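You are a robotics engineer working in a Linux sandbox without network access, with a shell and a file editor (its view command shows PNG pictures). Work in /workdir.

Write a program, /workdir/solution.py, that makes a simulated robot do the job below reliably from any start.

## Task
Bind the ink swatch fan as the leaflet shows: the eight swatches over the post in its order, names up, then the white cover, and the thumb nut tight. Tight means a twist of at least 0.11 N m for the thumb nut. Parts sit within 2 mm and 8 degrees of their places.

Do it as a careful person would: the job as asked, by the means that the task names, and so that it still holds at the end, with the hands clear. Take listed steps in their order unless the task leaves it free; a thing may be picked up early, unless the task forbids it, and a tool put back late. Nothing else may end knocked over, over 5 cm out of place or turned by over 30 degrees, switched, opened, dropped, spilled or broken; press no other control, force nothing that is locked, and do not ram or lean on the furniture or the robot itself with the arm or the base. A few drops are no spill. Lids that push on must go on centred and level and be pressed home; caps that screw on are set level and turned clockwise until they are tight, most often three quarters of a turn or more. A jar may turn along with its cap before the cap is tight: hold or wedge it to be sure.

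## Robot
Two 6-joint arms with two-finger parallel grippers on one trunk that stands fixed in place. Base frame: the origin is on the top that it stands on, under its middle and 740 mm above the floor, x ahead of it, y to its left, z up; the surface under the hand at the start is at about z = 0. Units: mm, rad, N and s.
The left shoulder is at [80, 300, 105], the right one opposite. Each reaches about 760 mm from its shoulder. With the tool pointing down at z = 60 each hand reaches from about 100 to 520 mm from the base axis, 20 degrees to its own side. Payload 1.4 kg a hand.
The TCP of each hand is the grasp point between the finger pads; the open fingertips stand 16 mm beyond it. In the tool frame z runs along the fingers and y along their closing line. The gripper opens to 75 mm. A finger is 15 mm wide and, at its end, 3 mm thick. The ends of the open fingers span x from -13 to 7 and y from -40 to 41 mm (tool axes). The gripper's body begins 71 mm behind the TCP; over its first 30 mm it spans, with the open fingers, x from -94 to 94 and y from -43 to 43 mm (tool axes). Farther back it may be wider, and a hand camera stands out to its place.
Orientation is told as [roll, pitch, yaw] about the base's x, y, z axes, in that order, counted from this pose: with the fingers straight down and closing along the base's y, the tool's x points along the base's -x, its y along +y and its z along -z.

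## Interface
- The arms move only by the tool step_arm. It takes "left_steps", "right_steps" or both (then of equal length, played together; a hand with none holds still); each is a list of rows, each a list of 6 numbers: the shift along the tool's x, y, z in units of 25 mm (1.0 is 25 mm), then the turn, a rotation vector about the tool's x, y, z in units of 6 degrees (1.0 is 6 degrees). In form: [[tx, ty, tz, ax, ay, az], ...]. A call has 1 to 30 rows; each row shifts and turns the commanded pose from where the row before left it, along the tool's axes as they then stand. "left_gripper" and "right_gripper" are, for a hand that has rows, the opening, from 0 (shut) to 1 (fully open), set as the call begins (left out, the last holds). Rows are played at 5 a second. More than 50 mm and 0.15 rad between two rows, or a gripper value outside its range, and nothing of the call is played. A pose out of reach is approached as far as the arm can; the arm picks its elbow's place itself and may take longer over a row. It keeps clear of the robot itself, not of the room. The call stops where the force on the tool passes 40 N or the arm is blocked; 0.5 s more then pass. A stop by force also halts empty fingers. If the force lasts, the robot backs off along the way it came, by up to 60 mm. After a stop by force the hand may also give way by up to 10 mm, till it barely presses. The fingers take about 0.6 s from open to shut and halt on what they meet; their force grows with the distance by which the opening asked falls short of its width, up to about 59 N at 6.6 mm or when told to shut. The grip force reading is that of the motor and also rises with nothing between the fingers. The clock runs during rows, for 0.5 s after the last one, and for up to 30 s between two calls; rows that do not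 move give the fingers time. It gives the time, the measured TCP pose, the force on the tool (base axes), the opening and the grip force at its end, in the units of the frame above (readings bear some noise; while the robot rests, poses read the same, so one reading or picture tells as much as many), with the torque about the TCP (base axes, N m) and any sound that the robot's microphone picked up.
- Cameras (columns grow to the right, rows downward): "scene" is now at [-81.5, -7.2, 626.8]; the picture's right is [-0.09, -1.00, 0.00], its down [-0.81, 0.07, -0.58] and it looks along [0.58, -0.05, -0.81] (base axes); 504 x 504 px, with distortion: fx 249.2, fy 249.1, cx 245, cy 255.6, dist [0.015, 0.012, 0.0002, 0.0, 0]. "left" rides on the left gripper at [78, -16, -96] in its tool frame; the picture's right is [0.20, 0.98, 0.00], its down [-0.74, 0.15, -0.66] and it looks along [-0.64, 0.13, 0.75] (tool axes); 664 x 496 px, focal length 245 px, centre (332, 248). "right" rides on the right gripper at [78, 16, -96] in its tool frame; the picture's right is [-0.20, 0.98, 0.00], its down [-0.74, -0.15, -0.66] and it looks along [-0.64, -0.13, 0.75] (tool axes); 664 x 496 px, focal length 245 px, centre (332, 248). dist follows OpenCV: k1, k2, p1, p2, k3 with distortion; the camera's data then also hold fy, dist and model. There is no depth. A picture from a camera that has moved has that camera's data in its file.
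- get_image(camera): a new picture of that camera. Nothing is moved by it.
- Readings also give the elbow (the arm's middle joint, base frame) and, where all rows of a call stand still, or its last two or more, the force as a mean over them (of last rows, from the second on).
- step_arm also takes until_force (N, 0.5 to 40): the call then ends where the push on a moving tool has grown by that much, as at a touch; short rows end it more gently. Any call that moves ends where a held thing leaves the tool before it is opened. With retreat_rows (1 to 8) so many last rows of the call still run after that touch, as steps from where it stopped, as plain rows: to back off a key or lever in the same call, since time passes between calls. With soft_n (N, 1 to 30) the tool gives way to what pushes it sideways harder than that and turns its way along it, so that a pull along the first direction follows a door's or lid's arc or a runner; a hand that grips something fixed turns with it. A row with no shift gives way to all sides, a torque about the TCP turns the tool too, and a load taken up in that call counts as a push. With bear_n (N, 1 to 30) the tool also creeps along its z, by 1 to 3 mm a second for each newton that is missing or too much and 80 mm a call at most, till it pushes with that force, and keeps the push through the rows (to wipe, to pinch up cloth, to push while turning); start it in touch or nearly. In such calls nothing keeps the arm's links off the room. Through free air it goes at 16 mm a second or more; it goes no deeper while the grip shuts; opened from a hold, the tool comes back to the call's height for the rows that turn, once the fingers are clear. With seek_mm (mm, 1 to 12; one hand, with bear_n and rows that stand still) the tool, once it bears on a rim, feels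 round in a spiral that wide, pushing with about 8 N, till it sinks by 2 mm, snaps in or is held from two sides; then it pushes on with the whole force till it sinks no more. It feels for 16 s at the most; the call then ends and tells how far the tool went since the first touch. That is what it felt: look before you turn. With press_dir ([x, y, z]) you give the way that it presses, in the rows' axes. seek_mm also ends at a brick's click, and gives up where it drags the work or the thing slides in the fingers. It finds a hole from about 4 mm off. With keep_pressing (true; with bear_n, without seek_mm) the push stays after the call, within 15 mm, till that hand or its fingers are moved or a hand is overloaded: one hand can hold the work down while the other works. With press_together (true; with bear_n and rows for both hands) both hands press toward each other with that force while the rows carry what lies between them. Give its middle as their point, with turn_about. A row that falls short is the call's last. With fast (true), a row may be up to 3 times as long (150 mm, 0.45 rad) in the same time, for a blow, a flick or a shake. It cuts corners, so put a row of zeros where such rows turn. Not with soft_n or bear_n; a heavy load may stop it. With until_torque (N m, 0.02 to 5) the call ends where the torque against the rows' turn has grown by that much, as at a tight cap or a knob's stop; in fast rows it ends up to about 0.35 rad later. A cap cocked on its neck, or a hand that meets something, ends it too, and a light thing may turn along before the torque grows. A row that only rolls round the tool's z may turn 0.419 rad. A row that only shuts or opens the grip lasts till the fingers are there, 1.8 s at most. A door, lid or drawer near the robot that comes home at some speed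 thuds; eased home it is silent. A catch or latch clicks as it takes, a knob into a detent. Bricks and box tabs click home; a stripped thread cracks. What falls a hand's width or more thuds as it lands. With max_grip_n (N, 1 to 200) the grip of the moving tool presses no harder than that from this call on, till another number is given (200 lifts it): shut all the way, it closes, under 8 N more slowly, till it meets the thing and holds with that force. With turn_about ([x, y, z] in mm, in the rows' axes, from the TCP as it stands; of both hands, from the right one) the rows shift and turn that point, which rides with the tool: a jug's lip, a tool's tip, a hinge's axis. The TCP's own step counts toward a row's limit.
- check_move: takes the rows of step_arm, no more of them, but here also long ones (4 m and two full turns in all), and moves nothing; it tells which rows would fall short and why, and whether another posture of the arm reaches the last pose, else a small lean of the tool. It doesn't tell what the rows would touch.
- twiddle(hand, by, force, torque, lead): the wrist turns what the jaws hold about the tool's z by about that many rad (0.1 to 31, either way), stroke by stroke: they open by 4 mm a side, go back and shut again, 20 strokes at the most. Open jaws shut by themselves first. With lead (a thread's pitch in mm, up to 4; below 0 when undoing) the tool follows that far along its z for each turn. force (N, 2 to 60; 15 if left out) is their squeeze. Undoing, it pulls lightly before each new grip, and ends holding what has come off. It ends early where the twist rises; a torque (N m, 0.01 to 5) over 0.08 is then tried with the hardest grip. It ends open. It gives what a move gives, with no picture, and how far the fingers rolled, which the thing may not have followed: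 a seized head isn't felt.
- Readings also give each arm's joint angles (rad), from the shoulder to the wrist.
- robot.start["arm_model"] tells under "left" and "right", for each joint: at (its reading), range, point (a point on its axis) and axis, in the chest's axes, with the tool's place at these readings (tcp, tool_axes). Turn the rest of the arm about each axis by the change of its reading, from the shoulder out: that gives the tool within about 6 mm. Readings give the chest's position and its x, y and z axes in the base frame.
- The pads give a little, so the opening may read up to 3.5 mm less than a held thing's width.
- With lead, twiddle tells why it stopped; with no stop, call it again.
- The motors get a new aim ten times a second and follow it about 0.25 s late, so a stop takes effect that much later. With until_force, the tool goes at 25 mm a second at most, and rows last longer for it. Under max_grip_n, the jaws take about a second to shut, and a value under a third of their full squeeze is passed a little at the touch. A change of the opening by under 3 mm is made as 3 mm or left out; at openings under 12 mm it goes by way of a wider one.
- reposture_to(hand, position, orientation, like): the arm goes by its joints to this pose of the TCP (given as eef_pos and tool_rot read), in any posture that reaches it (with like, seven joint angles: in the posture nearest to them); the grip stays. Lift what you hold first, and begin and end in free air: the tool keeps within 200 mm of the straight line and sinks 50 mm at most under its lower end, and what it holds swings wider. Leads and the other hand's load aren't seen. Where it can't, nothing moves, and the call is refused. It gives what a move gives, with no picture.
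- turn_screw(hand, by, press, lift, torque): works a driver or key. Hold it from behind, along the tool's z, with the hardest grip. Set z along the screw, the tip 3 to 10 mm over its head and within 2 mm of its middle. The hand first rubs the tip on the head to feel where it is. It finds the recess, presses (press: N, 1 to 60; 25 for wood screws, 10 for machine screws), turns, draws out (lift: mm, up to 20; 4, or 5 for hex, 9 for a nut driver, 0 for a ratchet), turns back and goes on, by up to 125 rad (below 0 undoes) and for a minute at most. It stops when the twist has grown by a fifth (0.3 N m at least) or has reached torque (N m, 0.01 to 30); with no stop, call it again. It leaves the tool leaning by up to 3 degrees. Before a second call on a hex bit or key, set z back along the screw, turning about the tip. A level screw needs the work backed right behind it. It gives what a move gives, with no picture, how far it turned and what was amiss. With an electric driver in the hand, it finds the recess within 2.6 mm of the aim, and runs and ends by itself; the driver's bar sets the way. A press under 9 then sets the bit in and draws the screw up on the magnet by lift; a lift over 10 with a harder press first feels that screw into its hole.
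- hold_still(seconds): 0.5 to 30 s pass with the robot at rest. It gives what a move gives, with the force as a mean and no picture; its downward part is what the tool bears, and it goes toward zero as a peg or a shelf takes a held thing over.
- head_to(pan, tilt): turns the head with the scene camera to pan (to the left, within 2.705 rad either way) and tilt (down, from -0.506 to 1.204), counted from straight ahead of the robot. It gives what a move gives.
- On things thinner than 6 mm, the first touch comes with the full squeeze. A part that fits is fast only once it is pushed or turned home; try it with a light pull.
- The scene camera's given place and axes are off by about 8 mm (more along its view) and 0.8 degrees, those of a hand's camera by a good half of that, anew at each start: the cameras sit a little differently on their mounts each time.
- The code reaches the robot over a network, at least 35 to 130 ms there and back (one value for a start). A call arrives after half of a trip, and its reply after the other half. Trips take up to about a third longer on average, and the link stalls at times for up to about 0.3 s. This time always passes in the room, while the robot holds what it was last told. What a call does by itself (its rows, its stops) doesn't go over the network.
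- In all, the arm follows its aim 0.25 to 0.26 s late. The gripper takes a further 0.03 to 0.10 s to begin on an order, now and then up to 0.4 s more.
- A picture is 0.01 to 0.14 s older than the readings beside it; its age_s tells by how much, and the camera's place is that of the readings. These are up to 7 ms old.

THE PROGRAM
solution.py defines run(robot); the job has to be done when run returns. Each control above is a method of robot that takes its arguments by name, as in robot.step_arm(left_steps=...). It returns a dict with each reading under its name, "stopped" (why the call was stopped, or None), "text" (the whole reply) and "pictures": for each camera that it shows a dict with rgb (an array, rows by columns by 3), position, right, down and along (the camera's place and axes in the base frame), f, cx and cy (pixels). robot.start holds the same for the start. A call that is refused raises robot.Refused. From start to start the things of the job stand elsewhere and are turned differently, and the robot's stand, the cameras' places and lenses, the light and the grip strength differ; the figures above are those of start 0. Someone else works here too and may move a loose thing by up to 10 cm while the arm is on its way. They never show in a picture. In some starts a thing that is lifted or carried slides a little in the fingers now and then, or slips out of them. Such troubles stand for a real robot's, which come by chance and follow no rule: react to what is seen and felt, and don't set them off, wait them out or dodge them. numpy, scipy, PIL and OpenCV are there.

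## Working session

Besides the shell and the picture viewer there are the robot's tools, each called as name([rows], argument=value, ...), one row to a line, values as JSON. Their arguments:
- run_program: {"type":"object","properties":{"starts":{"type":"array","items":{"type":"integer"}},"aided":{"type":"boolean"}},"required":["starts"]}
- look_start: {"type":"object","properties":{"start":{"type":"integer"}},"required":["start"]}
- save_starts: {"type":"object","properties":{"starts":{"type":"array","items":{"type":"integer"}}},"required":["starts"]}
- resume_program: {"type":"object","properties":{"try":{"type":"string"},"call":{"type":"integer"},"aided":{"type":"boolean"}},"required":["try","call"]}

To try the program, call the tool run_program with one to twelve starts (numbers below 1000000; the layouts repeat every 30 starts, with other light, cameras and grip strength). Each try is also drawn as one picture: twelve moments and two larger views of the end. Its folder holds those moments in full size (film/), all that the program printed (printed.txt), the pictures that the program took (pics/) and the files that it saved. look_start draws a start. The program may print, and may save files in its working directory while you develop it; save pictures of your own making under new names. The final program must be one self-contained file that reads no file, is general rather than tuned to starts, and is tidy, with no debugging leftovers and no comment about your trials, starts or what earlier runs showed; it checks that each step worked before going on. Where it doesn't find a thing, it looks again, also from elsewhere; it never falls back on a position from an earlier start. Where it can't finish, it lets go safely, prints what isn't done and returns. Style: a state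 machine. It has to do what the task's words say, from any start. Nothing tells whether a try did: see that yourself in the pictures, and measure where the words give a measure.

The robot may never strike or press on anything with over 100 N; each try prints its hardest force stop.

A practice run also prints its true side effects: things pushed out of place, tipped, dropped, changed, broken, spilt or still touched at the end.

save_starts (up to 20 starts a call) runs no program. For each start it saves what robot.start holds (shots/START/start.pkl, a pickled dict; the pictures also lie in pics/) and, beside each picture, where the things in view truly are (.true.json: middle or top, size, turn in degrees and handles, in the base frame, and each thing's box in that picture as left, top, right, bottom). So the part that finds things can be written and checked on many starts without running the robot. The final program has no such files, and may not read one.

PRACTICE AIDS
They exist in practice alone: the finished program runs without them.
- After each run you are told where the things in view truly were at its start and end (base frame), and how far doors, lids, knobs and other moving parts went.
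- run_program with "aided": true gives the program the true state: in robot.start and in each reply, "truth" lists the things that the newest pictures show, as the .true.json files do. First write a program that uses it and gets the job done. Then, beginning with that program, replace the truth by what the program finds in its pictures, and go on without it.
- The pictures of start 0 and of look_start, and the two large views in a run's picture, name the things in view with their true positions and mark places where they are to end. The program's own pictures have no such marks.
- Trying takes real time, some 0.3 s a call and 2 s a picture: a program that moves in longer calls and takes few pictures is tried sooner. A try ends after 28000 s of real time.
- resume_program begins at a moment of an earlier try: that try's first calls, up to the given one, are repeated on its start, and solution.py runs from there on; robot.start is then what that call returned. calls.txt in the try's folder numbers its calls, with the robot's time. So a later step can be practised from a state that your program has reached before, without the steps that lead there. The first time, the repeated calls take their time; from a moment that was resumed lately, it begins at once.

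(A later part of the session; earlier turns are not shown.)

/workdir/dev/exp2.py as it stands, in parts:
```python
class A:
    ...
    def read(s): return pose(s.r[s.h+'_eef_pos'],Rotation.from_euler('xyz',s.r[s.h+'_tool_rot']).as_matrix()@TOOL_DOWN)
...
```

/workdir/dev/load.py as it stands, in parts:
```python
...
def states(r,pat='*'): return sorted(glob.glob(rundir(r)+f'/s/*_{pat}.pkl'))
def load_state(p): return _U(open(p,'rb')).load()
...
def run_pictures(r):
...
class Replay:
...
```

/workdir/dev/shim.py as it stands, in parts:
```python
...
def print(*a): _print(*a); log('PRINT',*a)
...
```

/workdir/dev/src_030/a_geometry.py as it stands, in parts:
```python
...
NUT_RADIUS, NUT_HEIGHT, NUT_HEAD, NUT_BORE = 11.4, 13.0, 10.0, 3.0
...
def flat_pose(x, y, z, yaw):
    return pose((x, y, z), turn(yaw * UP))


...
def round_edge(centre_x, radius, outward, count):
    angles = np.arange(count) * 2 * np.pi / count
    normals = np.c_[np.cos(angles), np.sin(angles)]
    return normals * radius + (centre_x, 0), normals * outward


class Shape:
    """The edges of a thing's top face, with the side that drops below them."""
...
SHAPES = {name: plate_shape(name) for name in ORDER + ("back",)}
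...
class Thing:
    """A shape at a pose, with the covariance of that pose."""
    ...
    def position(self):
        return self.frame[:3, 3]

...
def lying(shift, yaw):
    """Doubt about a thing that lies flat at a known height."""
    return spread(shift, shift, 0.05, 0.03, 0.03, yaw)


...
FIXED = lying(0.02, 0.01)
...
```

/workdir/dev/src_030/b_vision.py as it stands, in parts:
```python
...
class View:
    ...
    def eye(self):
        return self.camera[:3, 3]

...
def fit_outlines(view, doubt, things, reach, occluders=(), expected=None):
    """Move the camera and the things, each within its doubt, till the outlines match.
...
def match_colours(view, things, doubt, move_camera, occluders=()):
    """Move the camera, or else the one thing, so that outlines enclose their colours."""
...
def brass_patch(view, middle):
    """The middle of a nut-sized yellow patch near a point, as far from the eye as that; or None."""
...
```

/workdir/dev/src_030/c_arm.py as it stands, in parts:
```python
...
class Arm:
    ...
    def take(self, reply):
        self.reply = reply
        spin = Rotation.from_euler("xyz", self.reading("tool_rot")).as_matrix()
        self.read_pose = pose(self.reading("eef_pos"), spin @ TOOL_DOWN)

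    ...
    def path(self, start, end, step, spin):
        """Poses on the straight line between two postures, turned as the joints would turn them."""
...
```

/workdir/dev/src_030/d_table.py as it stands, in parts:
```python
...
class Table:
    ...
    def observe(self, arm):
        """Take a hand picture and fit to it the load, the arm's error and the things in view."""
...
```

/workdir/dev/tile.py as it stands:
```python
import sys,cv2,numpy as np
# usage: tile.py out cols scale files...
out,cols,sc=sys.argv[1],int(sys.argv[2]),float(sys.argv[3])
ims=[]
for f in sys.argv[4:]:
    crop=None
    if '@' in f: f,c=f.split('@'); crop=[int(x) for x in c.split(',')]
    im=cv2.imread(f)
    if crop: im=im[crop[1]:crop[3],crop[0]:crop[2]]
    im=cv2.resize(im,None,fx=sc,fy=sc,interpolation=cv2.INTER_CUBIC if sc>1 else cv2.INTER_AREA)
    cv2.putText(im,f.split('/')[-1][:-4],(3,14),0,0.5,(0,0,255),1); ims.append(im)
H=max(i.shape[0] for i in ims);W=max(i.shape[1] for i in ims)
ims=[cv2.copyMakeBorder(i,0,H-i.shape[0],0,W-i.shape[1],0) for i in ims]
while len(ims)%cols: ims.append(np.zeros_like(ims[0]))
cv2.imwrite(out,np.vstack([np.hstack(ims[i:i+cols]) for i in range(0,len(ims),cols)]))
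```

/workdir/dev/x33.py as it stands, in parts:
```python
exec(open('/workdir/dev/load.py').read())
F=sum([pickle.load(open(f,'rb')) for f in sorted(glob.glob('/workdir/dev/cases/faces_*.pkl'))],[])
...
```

View /workdir/view/t.png

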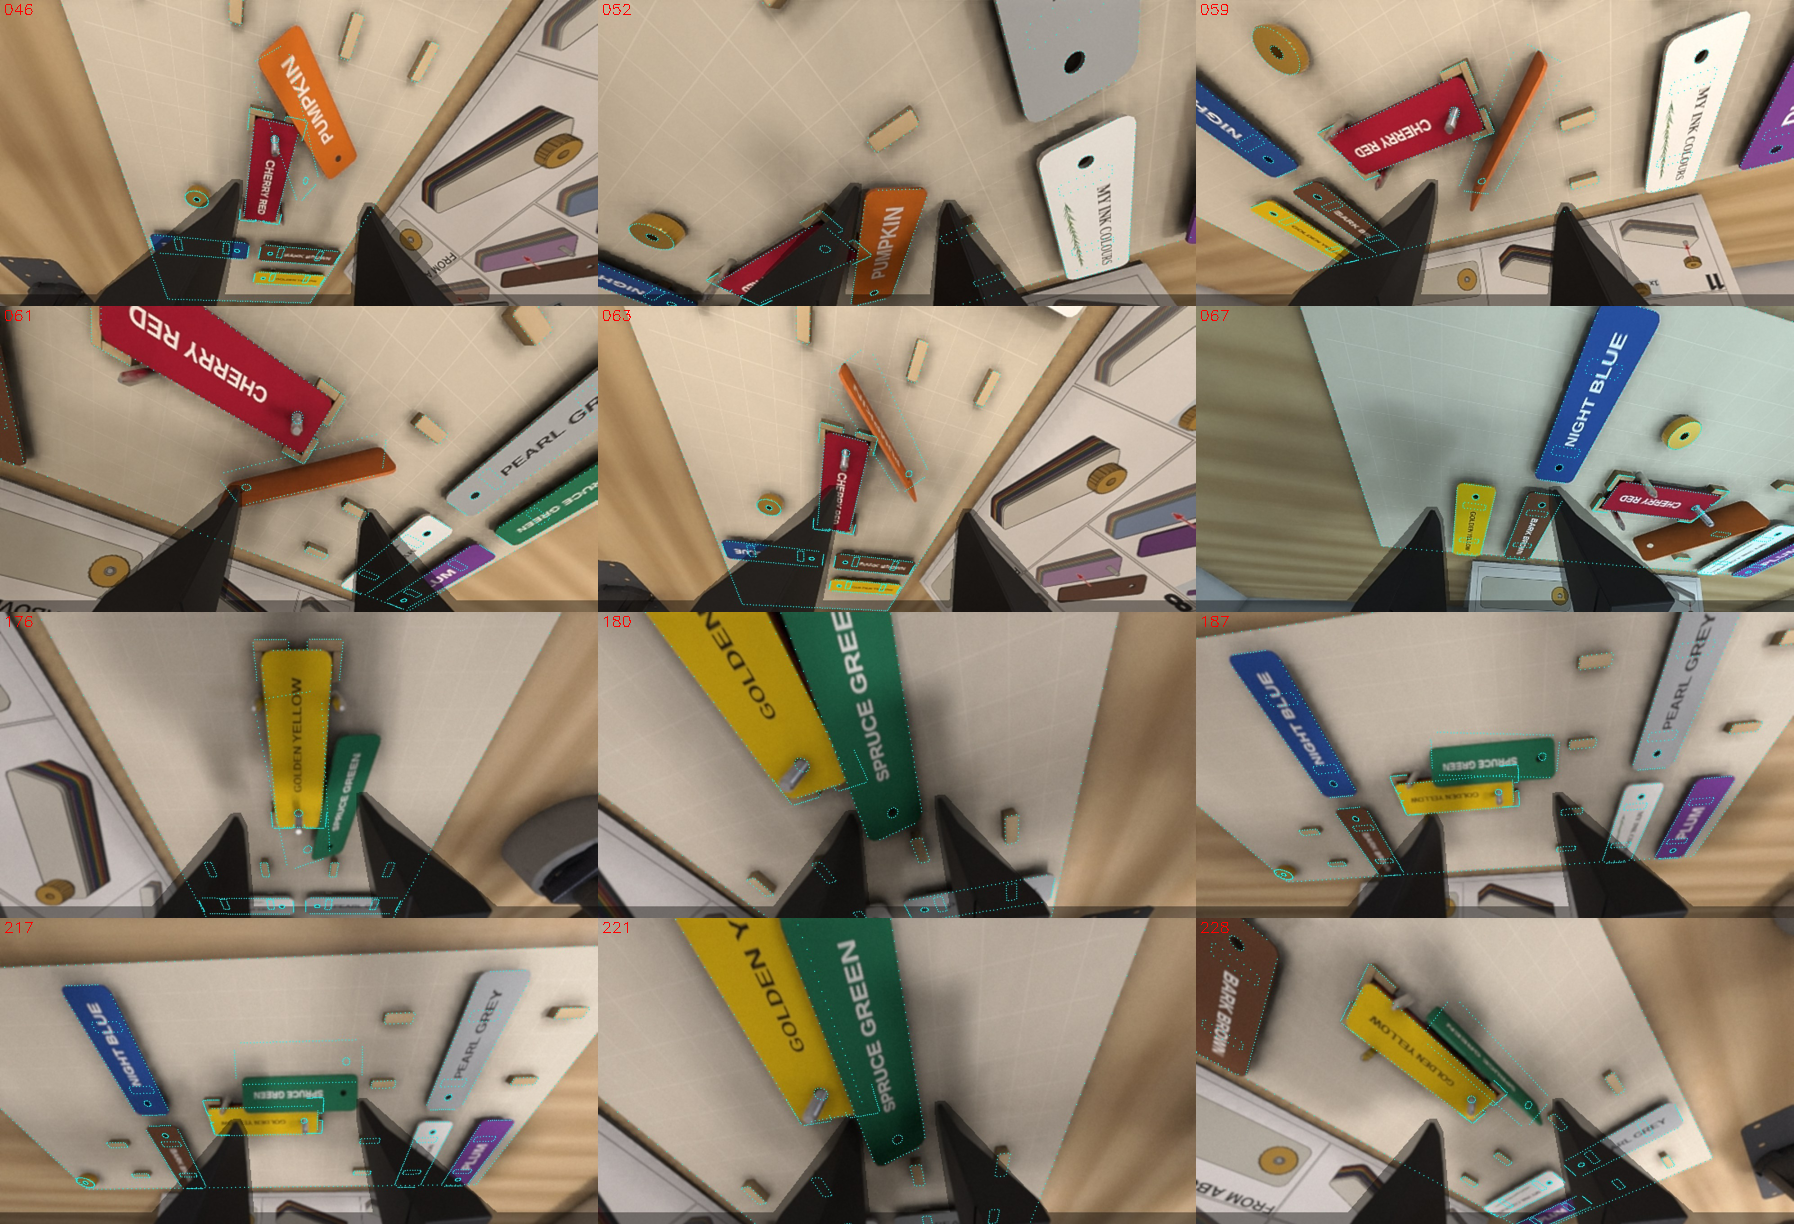

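```bash
cd /workdir; flt(){ grep -v " STATE " | sed -E 's/ +/ /g; s/\[ /[/g; s/ \]/]/g; s/see (.) \[[^]]*\] n. /see \1 /; s/(boa|blo|bar)[0-9/]+ //g' | cut -c1-150; }; L=runs/030_start114/log.txt; n=$(grep -n " DROP " $L | head -1 | cut -d: -f1); tail -n +$n $L | flt | grep -v " find " | head -75
```

```text
[36 68s] DROP red [4.18 -1.59 70.43] 90
[38 72s] PRINT thread: test drop
[42 76s] see l [335 437] bac38/96 ora96/96 blu27/27 bro22/22 {'orange': ('name', 1.58)}
[42 76s] accept 60 110 0.8020833333333334 name [-0.25 0.96 -0.] [-0. 0. -0.64]
[44 82s] see l [707 830] bac12/92 ora44/44 yel94/94 gre18/18 blu61/61 pur89/93 bro83/83 gre61/62 cov90/90 {'orange': (None, 0.2), 'yellow': ('name', 0
[44 82s] accept 38 106 0.6354166666666666 None [-1.49 -0.22 -0.] [-0. -0. 0.09]
[46 89s] see l [363 487] bac22/96 yel52/58 blu77/77 bro69/72 
[46 89s] accept 35 110 0.875 name [-0.11 0.58 0.] [-0. -0. 0.13]
[48 96s] refit red (78, 83, array([-0.7, -1. , -10.6, 13.3, -0.3, -0.4]))
[48 96s] see l [666 715] bac8/41 ora42/42 yel89/89 gre18/18 blu61/61 pur79/83 bro83/83 gre62/62 cov89/89 {'orange': (None, 0.2), 'yellow': ('name', 0.
[48 96s] plan red left -8 40.0 14.0 False None
[50 102s] see l [363 409] bac13/16 ora89/89 red98/110 {'orange': ('name', 1.69), 'red': ('name', 1.37)}
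[52 105s] see l [361 412] bac13/17 ora92/92 red100/110 {'orange': ('name', 1.55), 'red': ('name', 1.04)}
[54 111s] grip 1 4.3 23.4 [-1.1 0.5 -0.8 0.1 0. 0.1]
[54 111s] PRINT pick: the red part isn't as it was in the fingers
[58 115s] see l [304 405] bac41/96 ora102/102 {'orange': ('name', 1.75)}
[58 115s] accept 81 110 1.0 name [-0.52 -0.34 0.01] [-0. -0. -0.26]
[58 115s] rival (92, np.float64(4.3))
[58 115s] bound [-0.5 -0.3 2. 0. 0. -0.3]
[58 115s] plan orange left 0 0 14.0 False (array([164.65, 56.74, 12.]), -150)
[60 123s] see l [486 501] red39/48 ora110/110 gre19/19 pur110/110 gre43/44 cov77/77 {'orange': ('name', 0.79), 'purple': ('name', 0.9), 'grey': (None,
[62 126s] see l [442 458] red33/41 ora110/110 pur104/107 gre40/40 cov78/78 {'orange': ('name', 0.85), 'purple': ('name', 0.94), 'grey': (None, 6.45), 
[64 130s] grip 1 37.3 21.1 [0.6 -0.1 -0.6 0.3 0.1 0.2]
[66 131s] see l [379 395] red37/47 gre18/18 pur110/110 gre42/42 cov87/87 (106, 110, True, 1.0) {'purple': ('name', 0.87), 'grey': (None, 6.1), 'cover'
[66 131s] in hand [0.33 0.06 11.19]
[68 140s] DROP orange [-90.33 -0.95 28.07] -149
[70 144s] PRINT lay_out: test drop
[75 153s] refit orange (110, 110, array([0.9, -0.8, 0. , -0. , -0. , 0.]))
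[75 153s] see l [407 442] red79/94 blu80/80 bro56/56 {'blue': ('name', 0.79), 'orange': ('name', 1.05)}
[75 153s] plan orange left 0 40.0 14.0 False None
[77 160s] see l [432 437] red20/23 blu110/110 bro101/102 ora110/110 {'blue': ('name', 1.06), 'orange': ('name', 1.09)}
[79 163s] see l [351 363] blu108/110 bro75/76 ora109/110 {'blue': ('name', 0.91), 'brown': ('name', 0.79), 'orange': ('name', 0.71)}
[81 167s] grip 1 37.3 21.5 [-0.5 -0.4 1. -0. 0.1 0.1]
[83 168s] see l [321 338] red17/20 blu110/110 bro97/100 (104, 107, True, 1.0) {'blue': ('name', 1.05)}
[83 168s] in hand [-40.69 -0.03 15.17]
[86 176s] see l [200 239] red15/31 blu19/19 bro4/4 (101, 107, True, 1.0) 
[89 182s] see l [161 187] red11/14 (98, 107, False, 1.0) 
[89 182s] touch [-0.77 0.09 -7.09] aim [0. 0. 0.] 0.1 [-0.3, 1.0, 0.5] [-40.59 0.02 15.15]
[91 185s] see l [144 172] red0/0 (100, 106, False, 1.0) 
[91 185s] lowered [-0.59 -0.39] [-0.5 -0.4 1.4 -0. -0. 0.1] [0.2, 0.9, 2.4]
[94 187s] see l [293 392] red69/110 blu27/28 bro22/22 
[94 187s] accept 107 110 1.0 name [-0.4 -1.24 0.01] [-0. -0. 0.16]
[94 187s] rival (107, np.float64(2.7))
[94 187s] bound [-0.4 -1.2 4. 0. 0. 0.2]
[94 187s] plan yellow left -29 40.0 14.0 False None
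[96 195s] see l [435 451] ora41/41 yel110/110 blu58/58 bro67/69 cov19/19 {'yellow': ('name', 0.93), 'blue': (None, 0.82), 'brown': ('name', 1.12)}
[98 197s] see l [410 428] ora37/38 yel110/110 blu55/57 bro58/58 cov17/18 {'yellow': ('name', 0.76), 'blue': (None, 0.76), 'brown': (None, 1.3)}
[100 201s] grip 1 37.4 22.6 [-0.3 -0.5 -2. 0.2 0. 0.3]
[102 202s] see l [348 375] ora39/42 blu58/58 bro80/82 cov20/20 (102, 110, True, 0.88) {'blue': (None, 0.94), 'brown': ('name', 1.18)}
[102 202s] in hand [-36.07 0.1 32.32]
[103 207s] DROP yellow [16.66 -39.93 67.35] 105
[105 212s] PRINT thread: test drop
[110 221s] refit yellow (105, 109, array([-9. , -18.6, -13.1, -2.2, 38.6, -5.1]))
[110 221s] see l [601 658] ora49/60 blu59/59 pur79/83 bro70/70 gre44/44 cov110/110 {'blue': (None, 0.84), 'brown': ('name', 1.16), 'grey': (None, 2.81
[110 221s] plan yellow left 0 40.0 14.0 False None
[112 228s] see l [357 397] ora40/47 blu48/48 bro33/33 yel110/110 {'blue': (None, 0.35), 'brown': (None, 0.0), 'yellow': ('name', 1.15)}
[114 230s] see l [301 334] ora42/47 blu25/25 bro11/11 yel109/110 {'blue': (None, 0.0), 'yellow': ('name', 0.99)}
[116 232s] see l [287 318] ora40/47 blu20/20 yel108/110 {'yellow': ('name', 0.91)}
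[118 236s] grip 2 37.8 21.8 [0.7 -0.1 -3.1 -0.2 -0.4 0.2]
[120 238s] see l [179 226] ora31/56 blu32/33 bro3/3 (97, 97, True, 1.0) {'blue': (None, 0.2)}
[120 238s] in hand [-39.36 -0.31 9.82]
[122 241s] see l [140 228] ora6/25 blu19/19 bro3/5 (97, 97, True, 1.0) 
[125 246s] see l [110 189] ora3/14 blu7/13 (94, 97, True, 1.0) 
[125 246s] touch [-0.37 -2.49 -4.89] aim [0. 0. 0.] 0.1 [0.1, 0.7, 0.5] [-39.2 -0.3 9.92]
[127 249s] see l [116 169] ora1/12 (96, 97, True, 1.0) 
[127 249s] lowered [-1.4 -1.66] [-1.4 -1.7 6.7 -0.2 -0.1 0.] [1.4, -0.9, -0.6]
[130 252s] see l [281 386] ora60/110 blu32/33 bro38/38 
[130 252s] accept 74 110 1.0 name [-0.81 -1.31 0.01] [-0. -0. -0.51]
[130 252s] rival (110, np.float64(6.6))
[130 252s] bound [-0.8 -1.3 6. 0. 0. -0.5]
[130 252s] plan green left 0 -49 14.0 False (array([174.65, 56.81, 12.]), 90)
[132 258s] see l [384 395] gre83/83 pur75/75 gre79/81 cov42/42 {'green': ('name', 0.2), 'purple': ('name', 0.2), 'grey': ('name', 5.26), 'cover': (Non
[134 261s] see l [335 340] gre75/75 pur58/58 gre77/79 cov41/41 {'green': ('name', 0.2), 'purple': ('name', 0.2), 'grey': ('name', 5.5), 'cover': (None
[136 265s] grip 1 37.3 23.1 [-1.1 -0.1 -0. 0.1 0.4 0.2]
[138 266s] see l [276 283] pur37/37 gre80/81 cov57/57 (74, 75, False, 1.0) {'grey': ('name', 4.33), 'cover': (None, 1.14)}
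```

```bash
cd /workdir; flt(){ grep -v " STATE " | sed -E 's/ +/ /g; s/\[ /[/g; s/ \]/]/g; s/see (.) \[[^]]*\] n. /see \1 /; s/(boa|blo|bar)[0-9/]+ //g' | cut -c1-150; }; L=runs/030_start118/log.txt; n=$(grep -n "plan nut" $L | head -1 | cut -d: -f1); tail -n +$n $L | flt | head -40
```

```text
[441 801s] plan nut left 0 0 14.0 False None
[443 809s] see l [299 322] cov27/27 nut57/62 
[445 811s] see l [250 266] cov12/12 nut61/62 
[447 815s] grip 1 22.9 22.4 [-2.2 -0.1 -2.4 0.5 0.5 0.1]
[449 816s] see l [249 265] cov11/11 (46, 62, False, 1.0) 
[449 816s] in hand [-2.41 0.13 5.58]
[451 820s] see l [327 408] cov61/76 (45, 62, False, 1.0) 
[452 822s] DROP nut [0.68 44.97 67.66] -33
[454 825s] STOPPED step_arm stopped in row 1 (left hand): the held thing left the tool; the commanded pose is now the measured one
[454 825s] PRINT thread: stopped in row 1 (left hand): the held thing left the tool; the commanded pose is now the measured one
[458 828s] see l [362 432] cov85/95 
[458 828s] accept 8 62 0.0 True [-0.12 0.02 3.63] [0. -0. -0.]
[460 833s] see l [387 437] cov105/110 
[460 833s] accept 13 62 0.0 True [-0.1 -0.08 3.81] [0. -0. -0.]
[462 840s] see l [351 403] cov99/110 
[462 840s] accept 10 62 0.0 True [0.03 -0.06 5.55] [0. 0. 0.]
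[464 846s] refit nut (51, 62, array([-38.5, 15.4, -38. , 0. , -0. , 5.]))
[464 846s] see l [359 408] cov71/81 
[464 846s] plan nut left 0 0 14.0 False None
[466 851s] refit nut None
[466 851s] brass 0.58 388 [332.34 117.62 17.58]
[466 851s] see l [328 433] cov51/70 nut26/62 
[467 853s] plan nut right -29 0 14.0 False (array([291.27, 56.28, 23.]), 90)
[470 864s] refit nut (38, 62, array([-1.4, -0.5, -3.4, 0. , 0. , 0.6]))
[470 864s] see r [455 518] cov79/89 
[471 865s] plan nut left 0 0 14.0 False None
[474 876s] refit nut None
[474 876s] brass 0.6 377 [330.86 117.19 19.41]
[474 876s] see l [359 417] cov68/71 nut32/59 
[475 877s] plan nut right -29 0 14.0 False (array([291.27, 56.28, 23.]), 90)
[478 888s] refit nut None
[478 888s] brass 0.64 344 [328.08 117.72 18.95]
[478 888s] see r [438 517] cov78/87 
[480 890s] refit nut None
[480 890s] brass 0.65 332 [328.03 117.35 18.91]
[480 890s] see r [371 463] cov64/77 
[482 894s] grip 1 22.4 22.3 [1. 0.9 -0.9 -0. -0.2 -0.2]
[484 896s] brass 0.65 248 [328.38 117.64 41.56]
[484 896s] see r [424 493] cov64/68 
[484 896s] in hand [-1.93 -0.85 7.17]
```

```bash
cd /workdir; flt(){ grep -v " STATE " | sed -E 's/ +/ /g; s/\[ /[/g; s/ \]/]/g; s/see (.) \[[^]]*\] n. /see \1 /; s/(boa|blo|bar)[0-9/]+ //g' | cut -c1-150; }; L=runs/030_start118/log.txt; n=$(grep -n "plan nut" $L | head -1 | cut -d: -f1); tail -n +$n $L | flt | tail -n +41 | head -50; python3 dev/tile.py view/t.png 3 0.45 runs/030_start114/o/{042,048,052,058,110,120,122,130}.jpg runs/030_start118/o/{466,480,484}.jpg $(ls runs/030_start118/o/*.jpg | tail -4)
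```

```text
[486 902s] brass 0.72 283 [291.17 56.28 26.63]
[486 902s] see r [297 334] cov99/104 
[490 906s] refit nut (39, 62, array([0.4, 3. , -0. , 0. , 0. , 0.3]))
[490 906s] see r [392 429] cov103/110 
[490 906s] laid True [0.4 3. 0. 0. 0. 0.3]
[490 906s] plan nut left 0 0 14.0 False None
[494 921s] refit nut None
[494 921s] brass 0.66 406 [292.72 62.01 16.37]
[494 921s] see l [226 306] cov82/86 nut26/62 
[495 923s] plan nut right -15 0 14.0 False (array([291.27, 56.28, 23.]), 90)
[499 937s] refit nut (39, 62, array([-6.1, -1.5, -3.4, -0. , -0. , 0.3]))
[499 937s] see r [397 437] cov30/30 
[500 938s] plan nut left 0 0 14.0 False None
[503 949s] refit nut None
[503 949s] brass 0.72 387 [290.43 61.68 18.58]
[503 949s] see l [340 403] cov45/56 nut28/62 
[504 950s] plan nut right 0 0 14.0 False (array([291.27, 56.28, 23.]), 90)
[507 961s] refit nut None
[507 961s] brass 0.78 381 [288.85 62.3 21.32]
[507 961s] see r [282 303] cov30/30 
[509 963s] refit nut None
[509 963s] brass 0.74 384 [288.46 62.69 21.]
[509 963s] see r [177 187] cov13/13 
[511 966s] refit nut None
[511 966s] brass 0.73 380 [288.23 62.68 20.82]
[511 966s] see r [176 189] cov13/13 
[513 970s] grip 2 22.6 22.0 [-1.2 -0.7 -2. -0.4 -0.1 0.1]
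[515 971s] brass 0.77 358 [288.36 60.75 41.36]
[515 971s] see r [202 218] 
[515 971s] in hand [-1.15 0.79 5.79]
[517 977s] brass 0.69 350 [289.4 55.97 29.65]
[517 977s] see r [172 181] cov87/92 
[521 981s] refit nut None
[521 981s] brass 0.65 403 [291.44 58.32 19.13]
[521 981s] see r [227 240] cov93/95 
[521 981s] laid True [-0. 0.8 3.4 0. 0. -90.]
[521 981s] plan nut right 0 0 14.0 False (array([291.27, 56.28, 23.]), 90)
[523 988s] refit nut None
[523 988s] brass 0.74 393 [289.26 60.19 19.9]
[523 988s] see r [240 256] cov24/24 
[525 990s] refit nut None
[525 990s] brass 0.74 388 [288.96 60.5 19.65]
[525 990s] see r [177 188] cov13/13 
[527 992s] refit nut None
[527 992s] brass 0.75 393 [288.81 60.42 19.55]
[527 992s] see r [173 183] cov12/12 
[529 996s] grip 2 22.6 22.8 [0.1 -0.5 -2. -0.3 0.2 -0.2]
[531 998s] brass 0.78 370 [290.4 59.81 47.48]
[531 998s] see r [262 279] cov18/18 
[531 998s] in hand [0.13 0.56 5.76]
```

View /workdir/view/t.png

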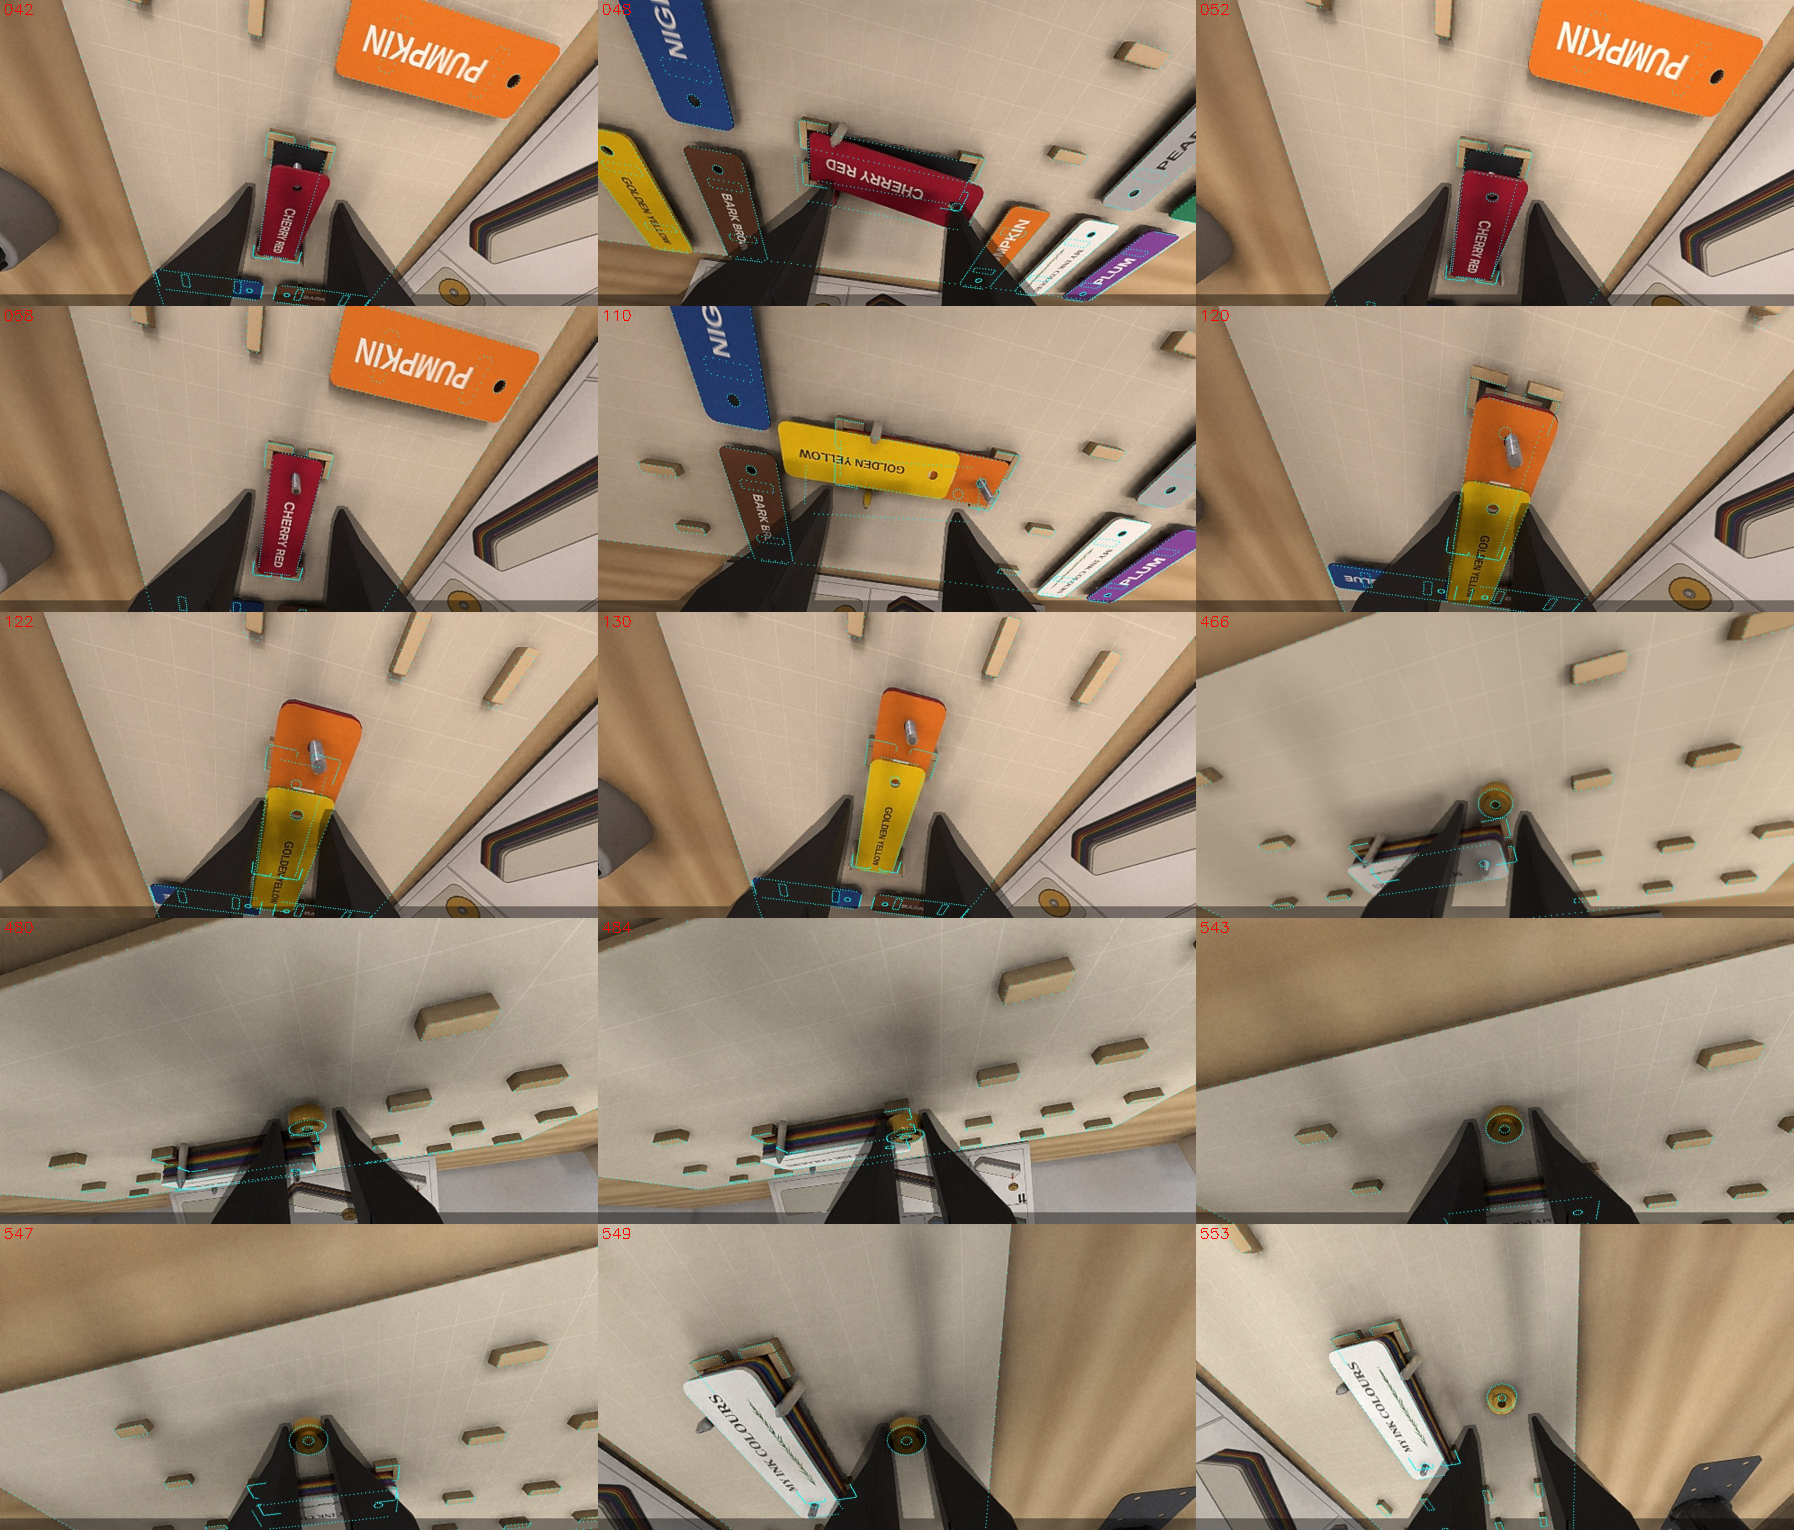

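```bash
cd /workdir; cat > dev/x41.py <<'E'
exec(open('/workdir/dev/load.py').read())
r='030_start118'; calls,files=run_pictures(r)
ims=[]
for n,(x,y) in {445:(None,None),464:(0,0),466:(0,0),470:(0,0),490:(0,0),494:(0,0),499:(0,0),507:(0,0),511:(0,0),553:(0,0)}.items():
    im=cv2.imread(files[n]); hsv=cv2.cvtColor(im,cv2.COLOR_BGR2HSV)
    m=((hsv[...,1]>170)&(hsv[...,0]>12)&(hsv[...,0]<28)&(hsv[...,2]>40)).astype(np.float32); m[330:]=0
    m=cv2.GaussianBlur(m,(0,0),8); y,x=np.unravel_index(m.argmax(),m.shape)
    c=cv2.getRectSubPix(im,(64,64),(float(x),float(y))); c=cv2.resize(c,None,fx=5,fy=5,interpolation=cv2.INTER_CUBIC); c=(c*1.4).clip(0,255).astype(np.uint8)
    cv2.putText(c,str(n),(3,14),0,.5,(0,0,255),1); ims.append(c)
cv2.imwrite('view/t.png',np.vstack([np.hstack(ims[:5]),np.hstack(ims[5:])]))
E
python3 dev/x41.py; grep -h "refit nut\|DROP nut" runs/0{22,25,30}_start*/log.txt | grep -A1 DROP | grep -v "^--" | tr -s ' ' | cut -c1-110 | head -60
```

```text
[477 876s] DROP nut [ 12.81 -48.4 79.02] 39
[486 892s] refit nut 54 62 0.87 True [-16.4 4.1 26.9 0.7 2.4 0.5]
[452 858s] DROP nut [ 1.68 44.89 83.06] -43
[6 11s] refit nut 58 62 0.94 True [ 1.2 -0.2 -0. 0. -0. 0.1]
[519 1015s] DROP nut [-79.88 1.02 38.15] 90
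[530 1028s] refit nut 58 62 0.94 True [ 0.6 0.6 -0. -0. 0. -3.8]
[432 809s] DROP nut [-0.85 45.7 56.79] 46
[6 12s] refit nut (45, 62, array([ 1.9, -0.9, 0. , 0. , -0. , 0.4]))
[408 752s] DROP nut [-75. 3.97 80.68] 101
[415 764s] refit nut (57, 62, array([-9.1, -3.8, 0. , 0. , -0. , -0.2]))
[145 293s] DROP nut [-76.06 -13.36 74.19] 61
[153 310s] refit nut (61, 62, array([-1.7, -4.3, -0. , -0. , -0. , 0.9]))
[470 912s] DROP nut [ 0.56 45.32 56.56] 54
[542 1047s] refit nut None
[330 621s] DROP nut [-74.82 -0.67 50.55] 90
[338 637s] refit nut (56, 62, array([6.3, 1.4, 0. , 0. , 0. , 0.1]))
[513 1009s] DROP nut [ 22.31 -77.21 79.56] 28
[520 1018s] refit nut None
[510 926s] DROP nut [-74.71 4.8 57.58] 90
[519 947s] refit nut (58, 62, array([ 4.5, 2.8, -0. , 0. , -0. , 0. ]))
[420 742s] DROP nut [ -28.3 -144.31 81.29] 45
[427 755s] refit nut (60, 62, array([ 21.7, -36.6, -9. , 11.7, -1.2, -0.5]))
[433 848s] DROP nut [-29.49 -93.92 80.38] 22
[440 858s] refit nut (62, 62, array([-10.2, -47.8, -28.5, 0. , 0. , 0.1]))
[458 799s] DROP nut [-43.14 -37.57 75.86] -16
[465 809s] refit nut (62, 62, array([-15.1, -25.7, 0. , 0. , 0. , 2. ]))
[411 782s] DROP nut [-80.85 -2.4 33.85] 90
[422 795s] refit nut None
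[452 822s] DROP nut [ 0.68 44.97 67.66] -33
[464 846s] refit nut (51, 62, array([-38.5, 15.4, -38. , 0. , -0. , 5. ]))
[470 858s] DROP nut [-0.43 44.75 59.11] -41
[8 15s] refit nut (49, 62, array([ 0.6, -0. , 0. , -0. , 0. , 0.5]))
[451 887s] DROP nut [ 47.57 -256.61 76.41] 5
[458 896s] refit nut (58, 62, array([ 7.3, -46.2, -9.2, 0. , -0. , 0.1]))
[482 938s] DROP nut [-80.16 0.34 33.42] 91
[493 952s] refit nut (61, 62, array([-0.1, -1. , -0. , -0. , -0. , 1.5]))
[420 746s] DROP nut [-74.76 7.83 61.7 ] 90
[429 766s] refit nut (62, 62, array([ 2.3, 2.6, -0. , 0. , -0. , -0.7]))
[438 750s] DROP nut [ -29.28 -262.3 45.9 ] -4
[445 762s] refit nut (61, 62, array([-0.6, 0.4, -0. , 0. , -0. , -0. ]))
```

View /workdir/view/t.png

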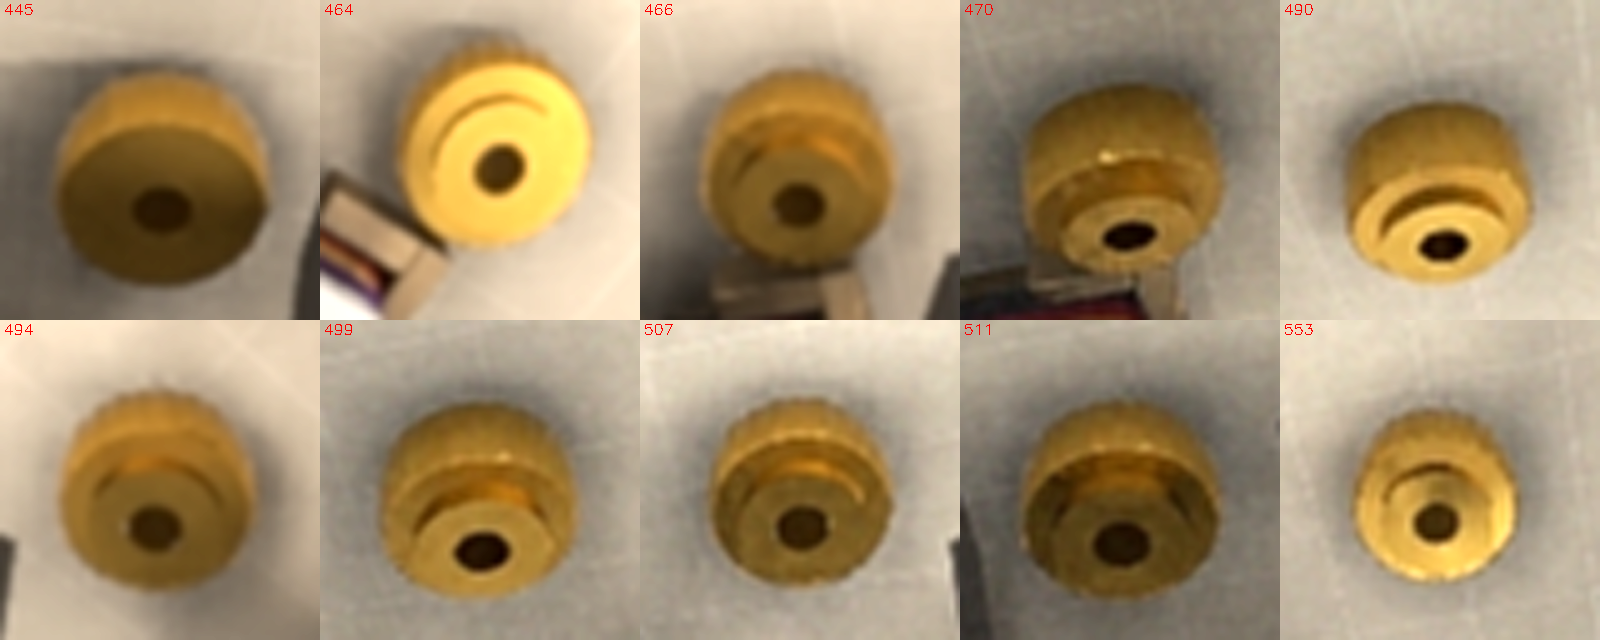

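```bash
cd /workdir; cat dev/ed.py; cat > dev/x42.py <<'E'
exec(open('/workdir/dev/load.py').read())
# fit an upturned model to the pictures of 118 for collar radius and height
r='030_start118'
def up_shape(rad,h):
    s=Shape([round_edge(0,NUT_RADIUS,1,48)],NUT_HEAD,(2*NUT_RADIUS,2*NUT_RADIUS,NUT_HEIGHT),tuple(np.vstack(p) for p in zip(round_edge(0,NUT_BORE,-1,14),round_edge(0,rad,1,32))))
    s.points[s.rim,2]=-h
    return s
views=[]
for n in (445,464,466,470,490,494,499,507,511,553):
    p=[q for q in states(r) if int(os.path.basename(q)[:3])<n][-1]; job=load_state(p)
    calls,files=run_pictures(r); side=calls[n-1][1]['camera']; arm=job.arms[side=='right']
    k=max(i for i in range(n-1) if calls[i][0]=='step_arm'); arm.take(calls[k][2]); arm.robot=Replay(r,n); arm.held=None
    nut=job.table.loose.pop('nut',None)
    v=job.table.observe(arm)
    at={445:None}.get(n,(331,117) if n<480 else (290,60))
    c=nut.position[:2] if at is None else at
    m=brass_patch(v,np.r_[c,17.]); 
    if m is None: print(n,'none'); continue
    s=m-v.eye; m=v.eye+s*(16-v.eye[2])/s[2]
    views.append((n,v,m))
pickle.dump([(n,v,m) for n,v,m in views if not delattr(v,'debug')],open('/tmp/nutviews.pkl','wb'))
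def fit(v,m,shape):
    t=Thing('nut',flat_pose(*m[:2],23,0),lying(3,1)); t.shape=shape
    match_colours(v,[t],t.doubt,False)
    best=fit_outlines(v,FIXED,[t],5)[1]['nut']; return best.hits
print([n for n,v,m in views]); print('upright',[fit(v,m,SHAPES['nut']) for n,v,m in views])
for rad in (7,7.5,8):
    for h in (3,3.5,4,4.5):
        x=[fit(v,m,up_shape(rad,h)) for n,v,m in views]; print(rad,h,x,sum(x[1:]))
E
python3 dev/x42.py
```

```text
def sub(p,a,b):
    s=open(p).read(); assert s.count(a)==1,(p,a,s.count(a)); open(p,'w').write(s.replace(a,b))
def span(p,a,b,new):
    s=open(p).read(); i=s.index(a); j=s.index(b,i) if b else len(s); open(p,'w').write(s[:i]+new+s[j:])
A,B,C,D,E,F=['/workdir/src/'+n+'.py' for n in 'a_geometry b_vision c_arm d_table e_plan f_job'.split()]
[445, 464, 466, 470, 490, 494, 499, 507, 511, 553]
upright [61, 36, 19, 31, 42, 26, 38, 27, 23, 36]
7 3 [25, 62, 43, 41, 59, 54, 44, 48, 39, 63] 453
7 3.5 [25, 62, 43, 39, 59, 55, 44, 48, 31, 64] 445
7 4 [23, 62, 42, 35, 51, 51, 42, 48, 33, 59] 423
7 4.5 [24, 57, 41, 32, 46, 46, 31, 43, 41, 60] 397
7.5 3 [24, 74, 62, 61, 69, 65, 55, 59, 34, 72] 551
7.5 3.5 [23, 68, 56, 43, 63, 56, 57, 56, 36, 73] 508
7.5 4 [23, 69, 53, 41, 52, 52, 47, 53, 49, 68] 484
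7.5 4.5 [24, 64, 50, 39, 43, 51, 39, 47, 45, 65] 443
8 3 [24, 82, 74, 72, 85, 69, 73, 65, 36, 81] 637
8 3.5 [22, 82, 73, 33, 78, 68, 70, 68, 33, 81] 586
8 4 [21, 81, 67, 30, 52, 65, 59, 65, 36, 79] 534
8 4.5 [23, 75, 61, 45, 49, 59, 57, 54, 66, 72] 538
```

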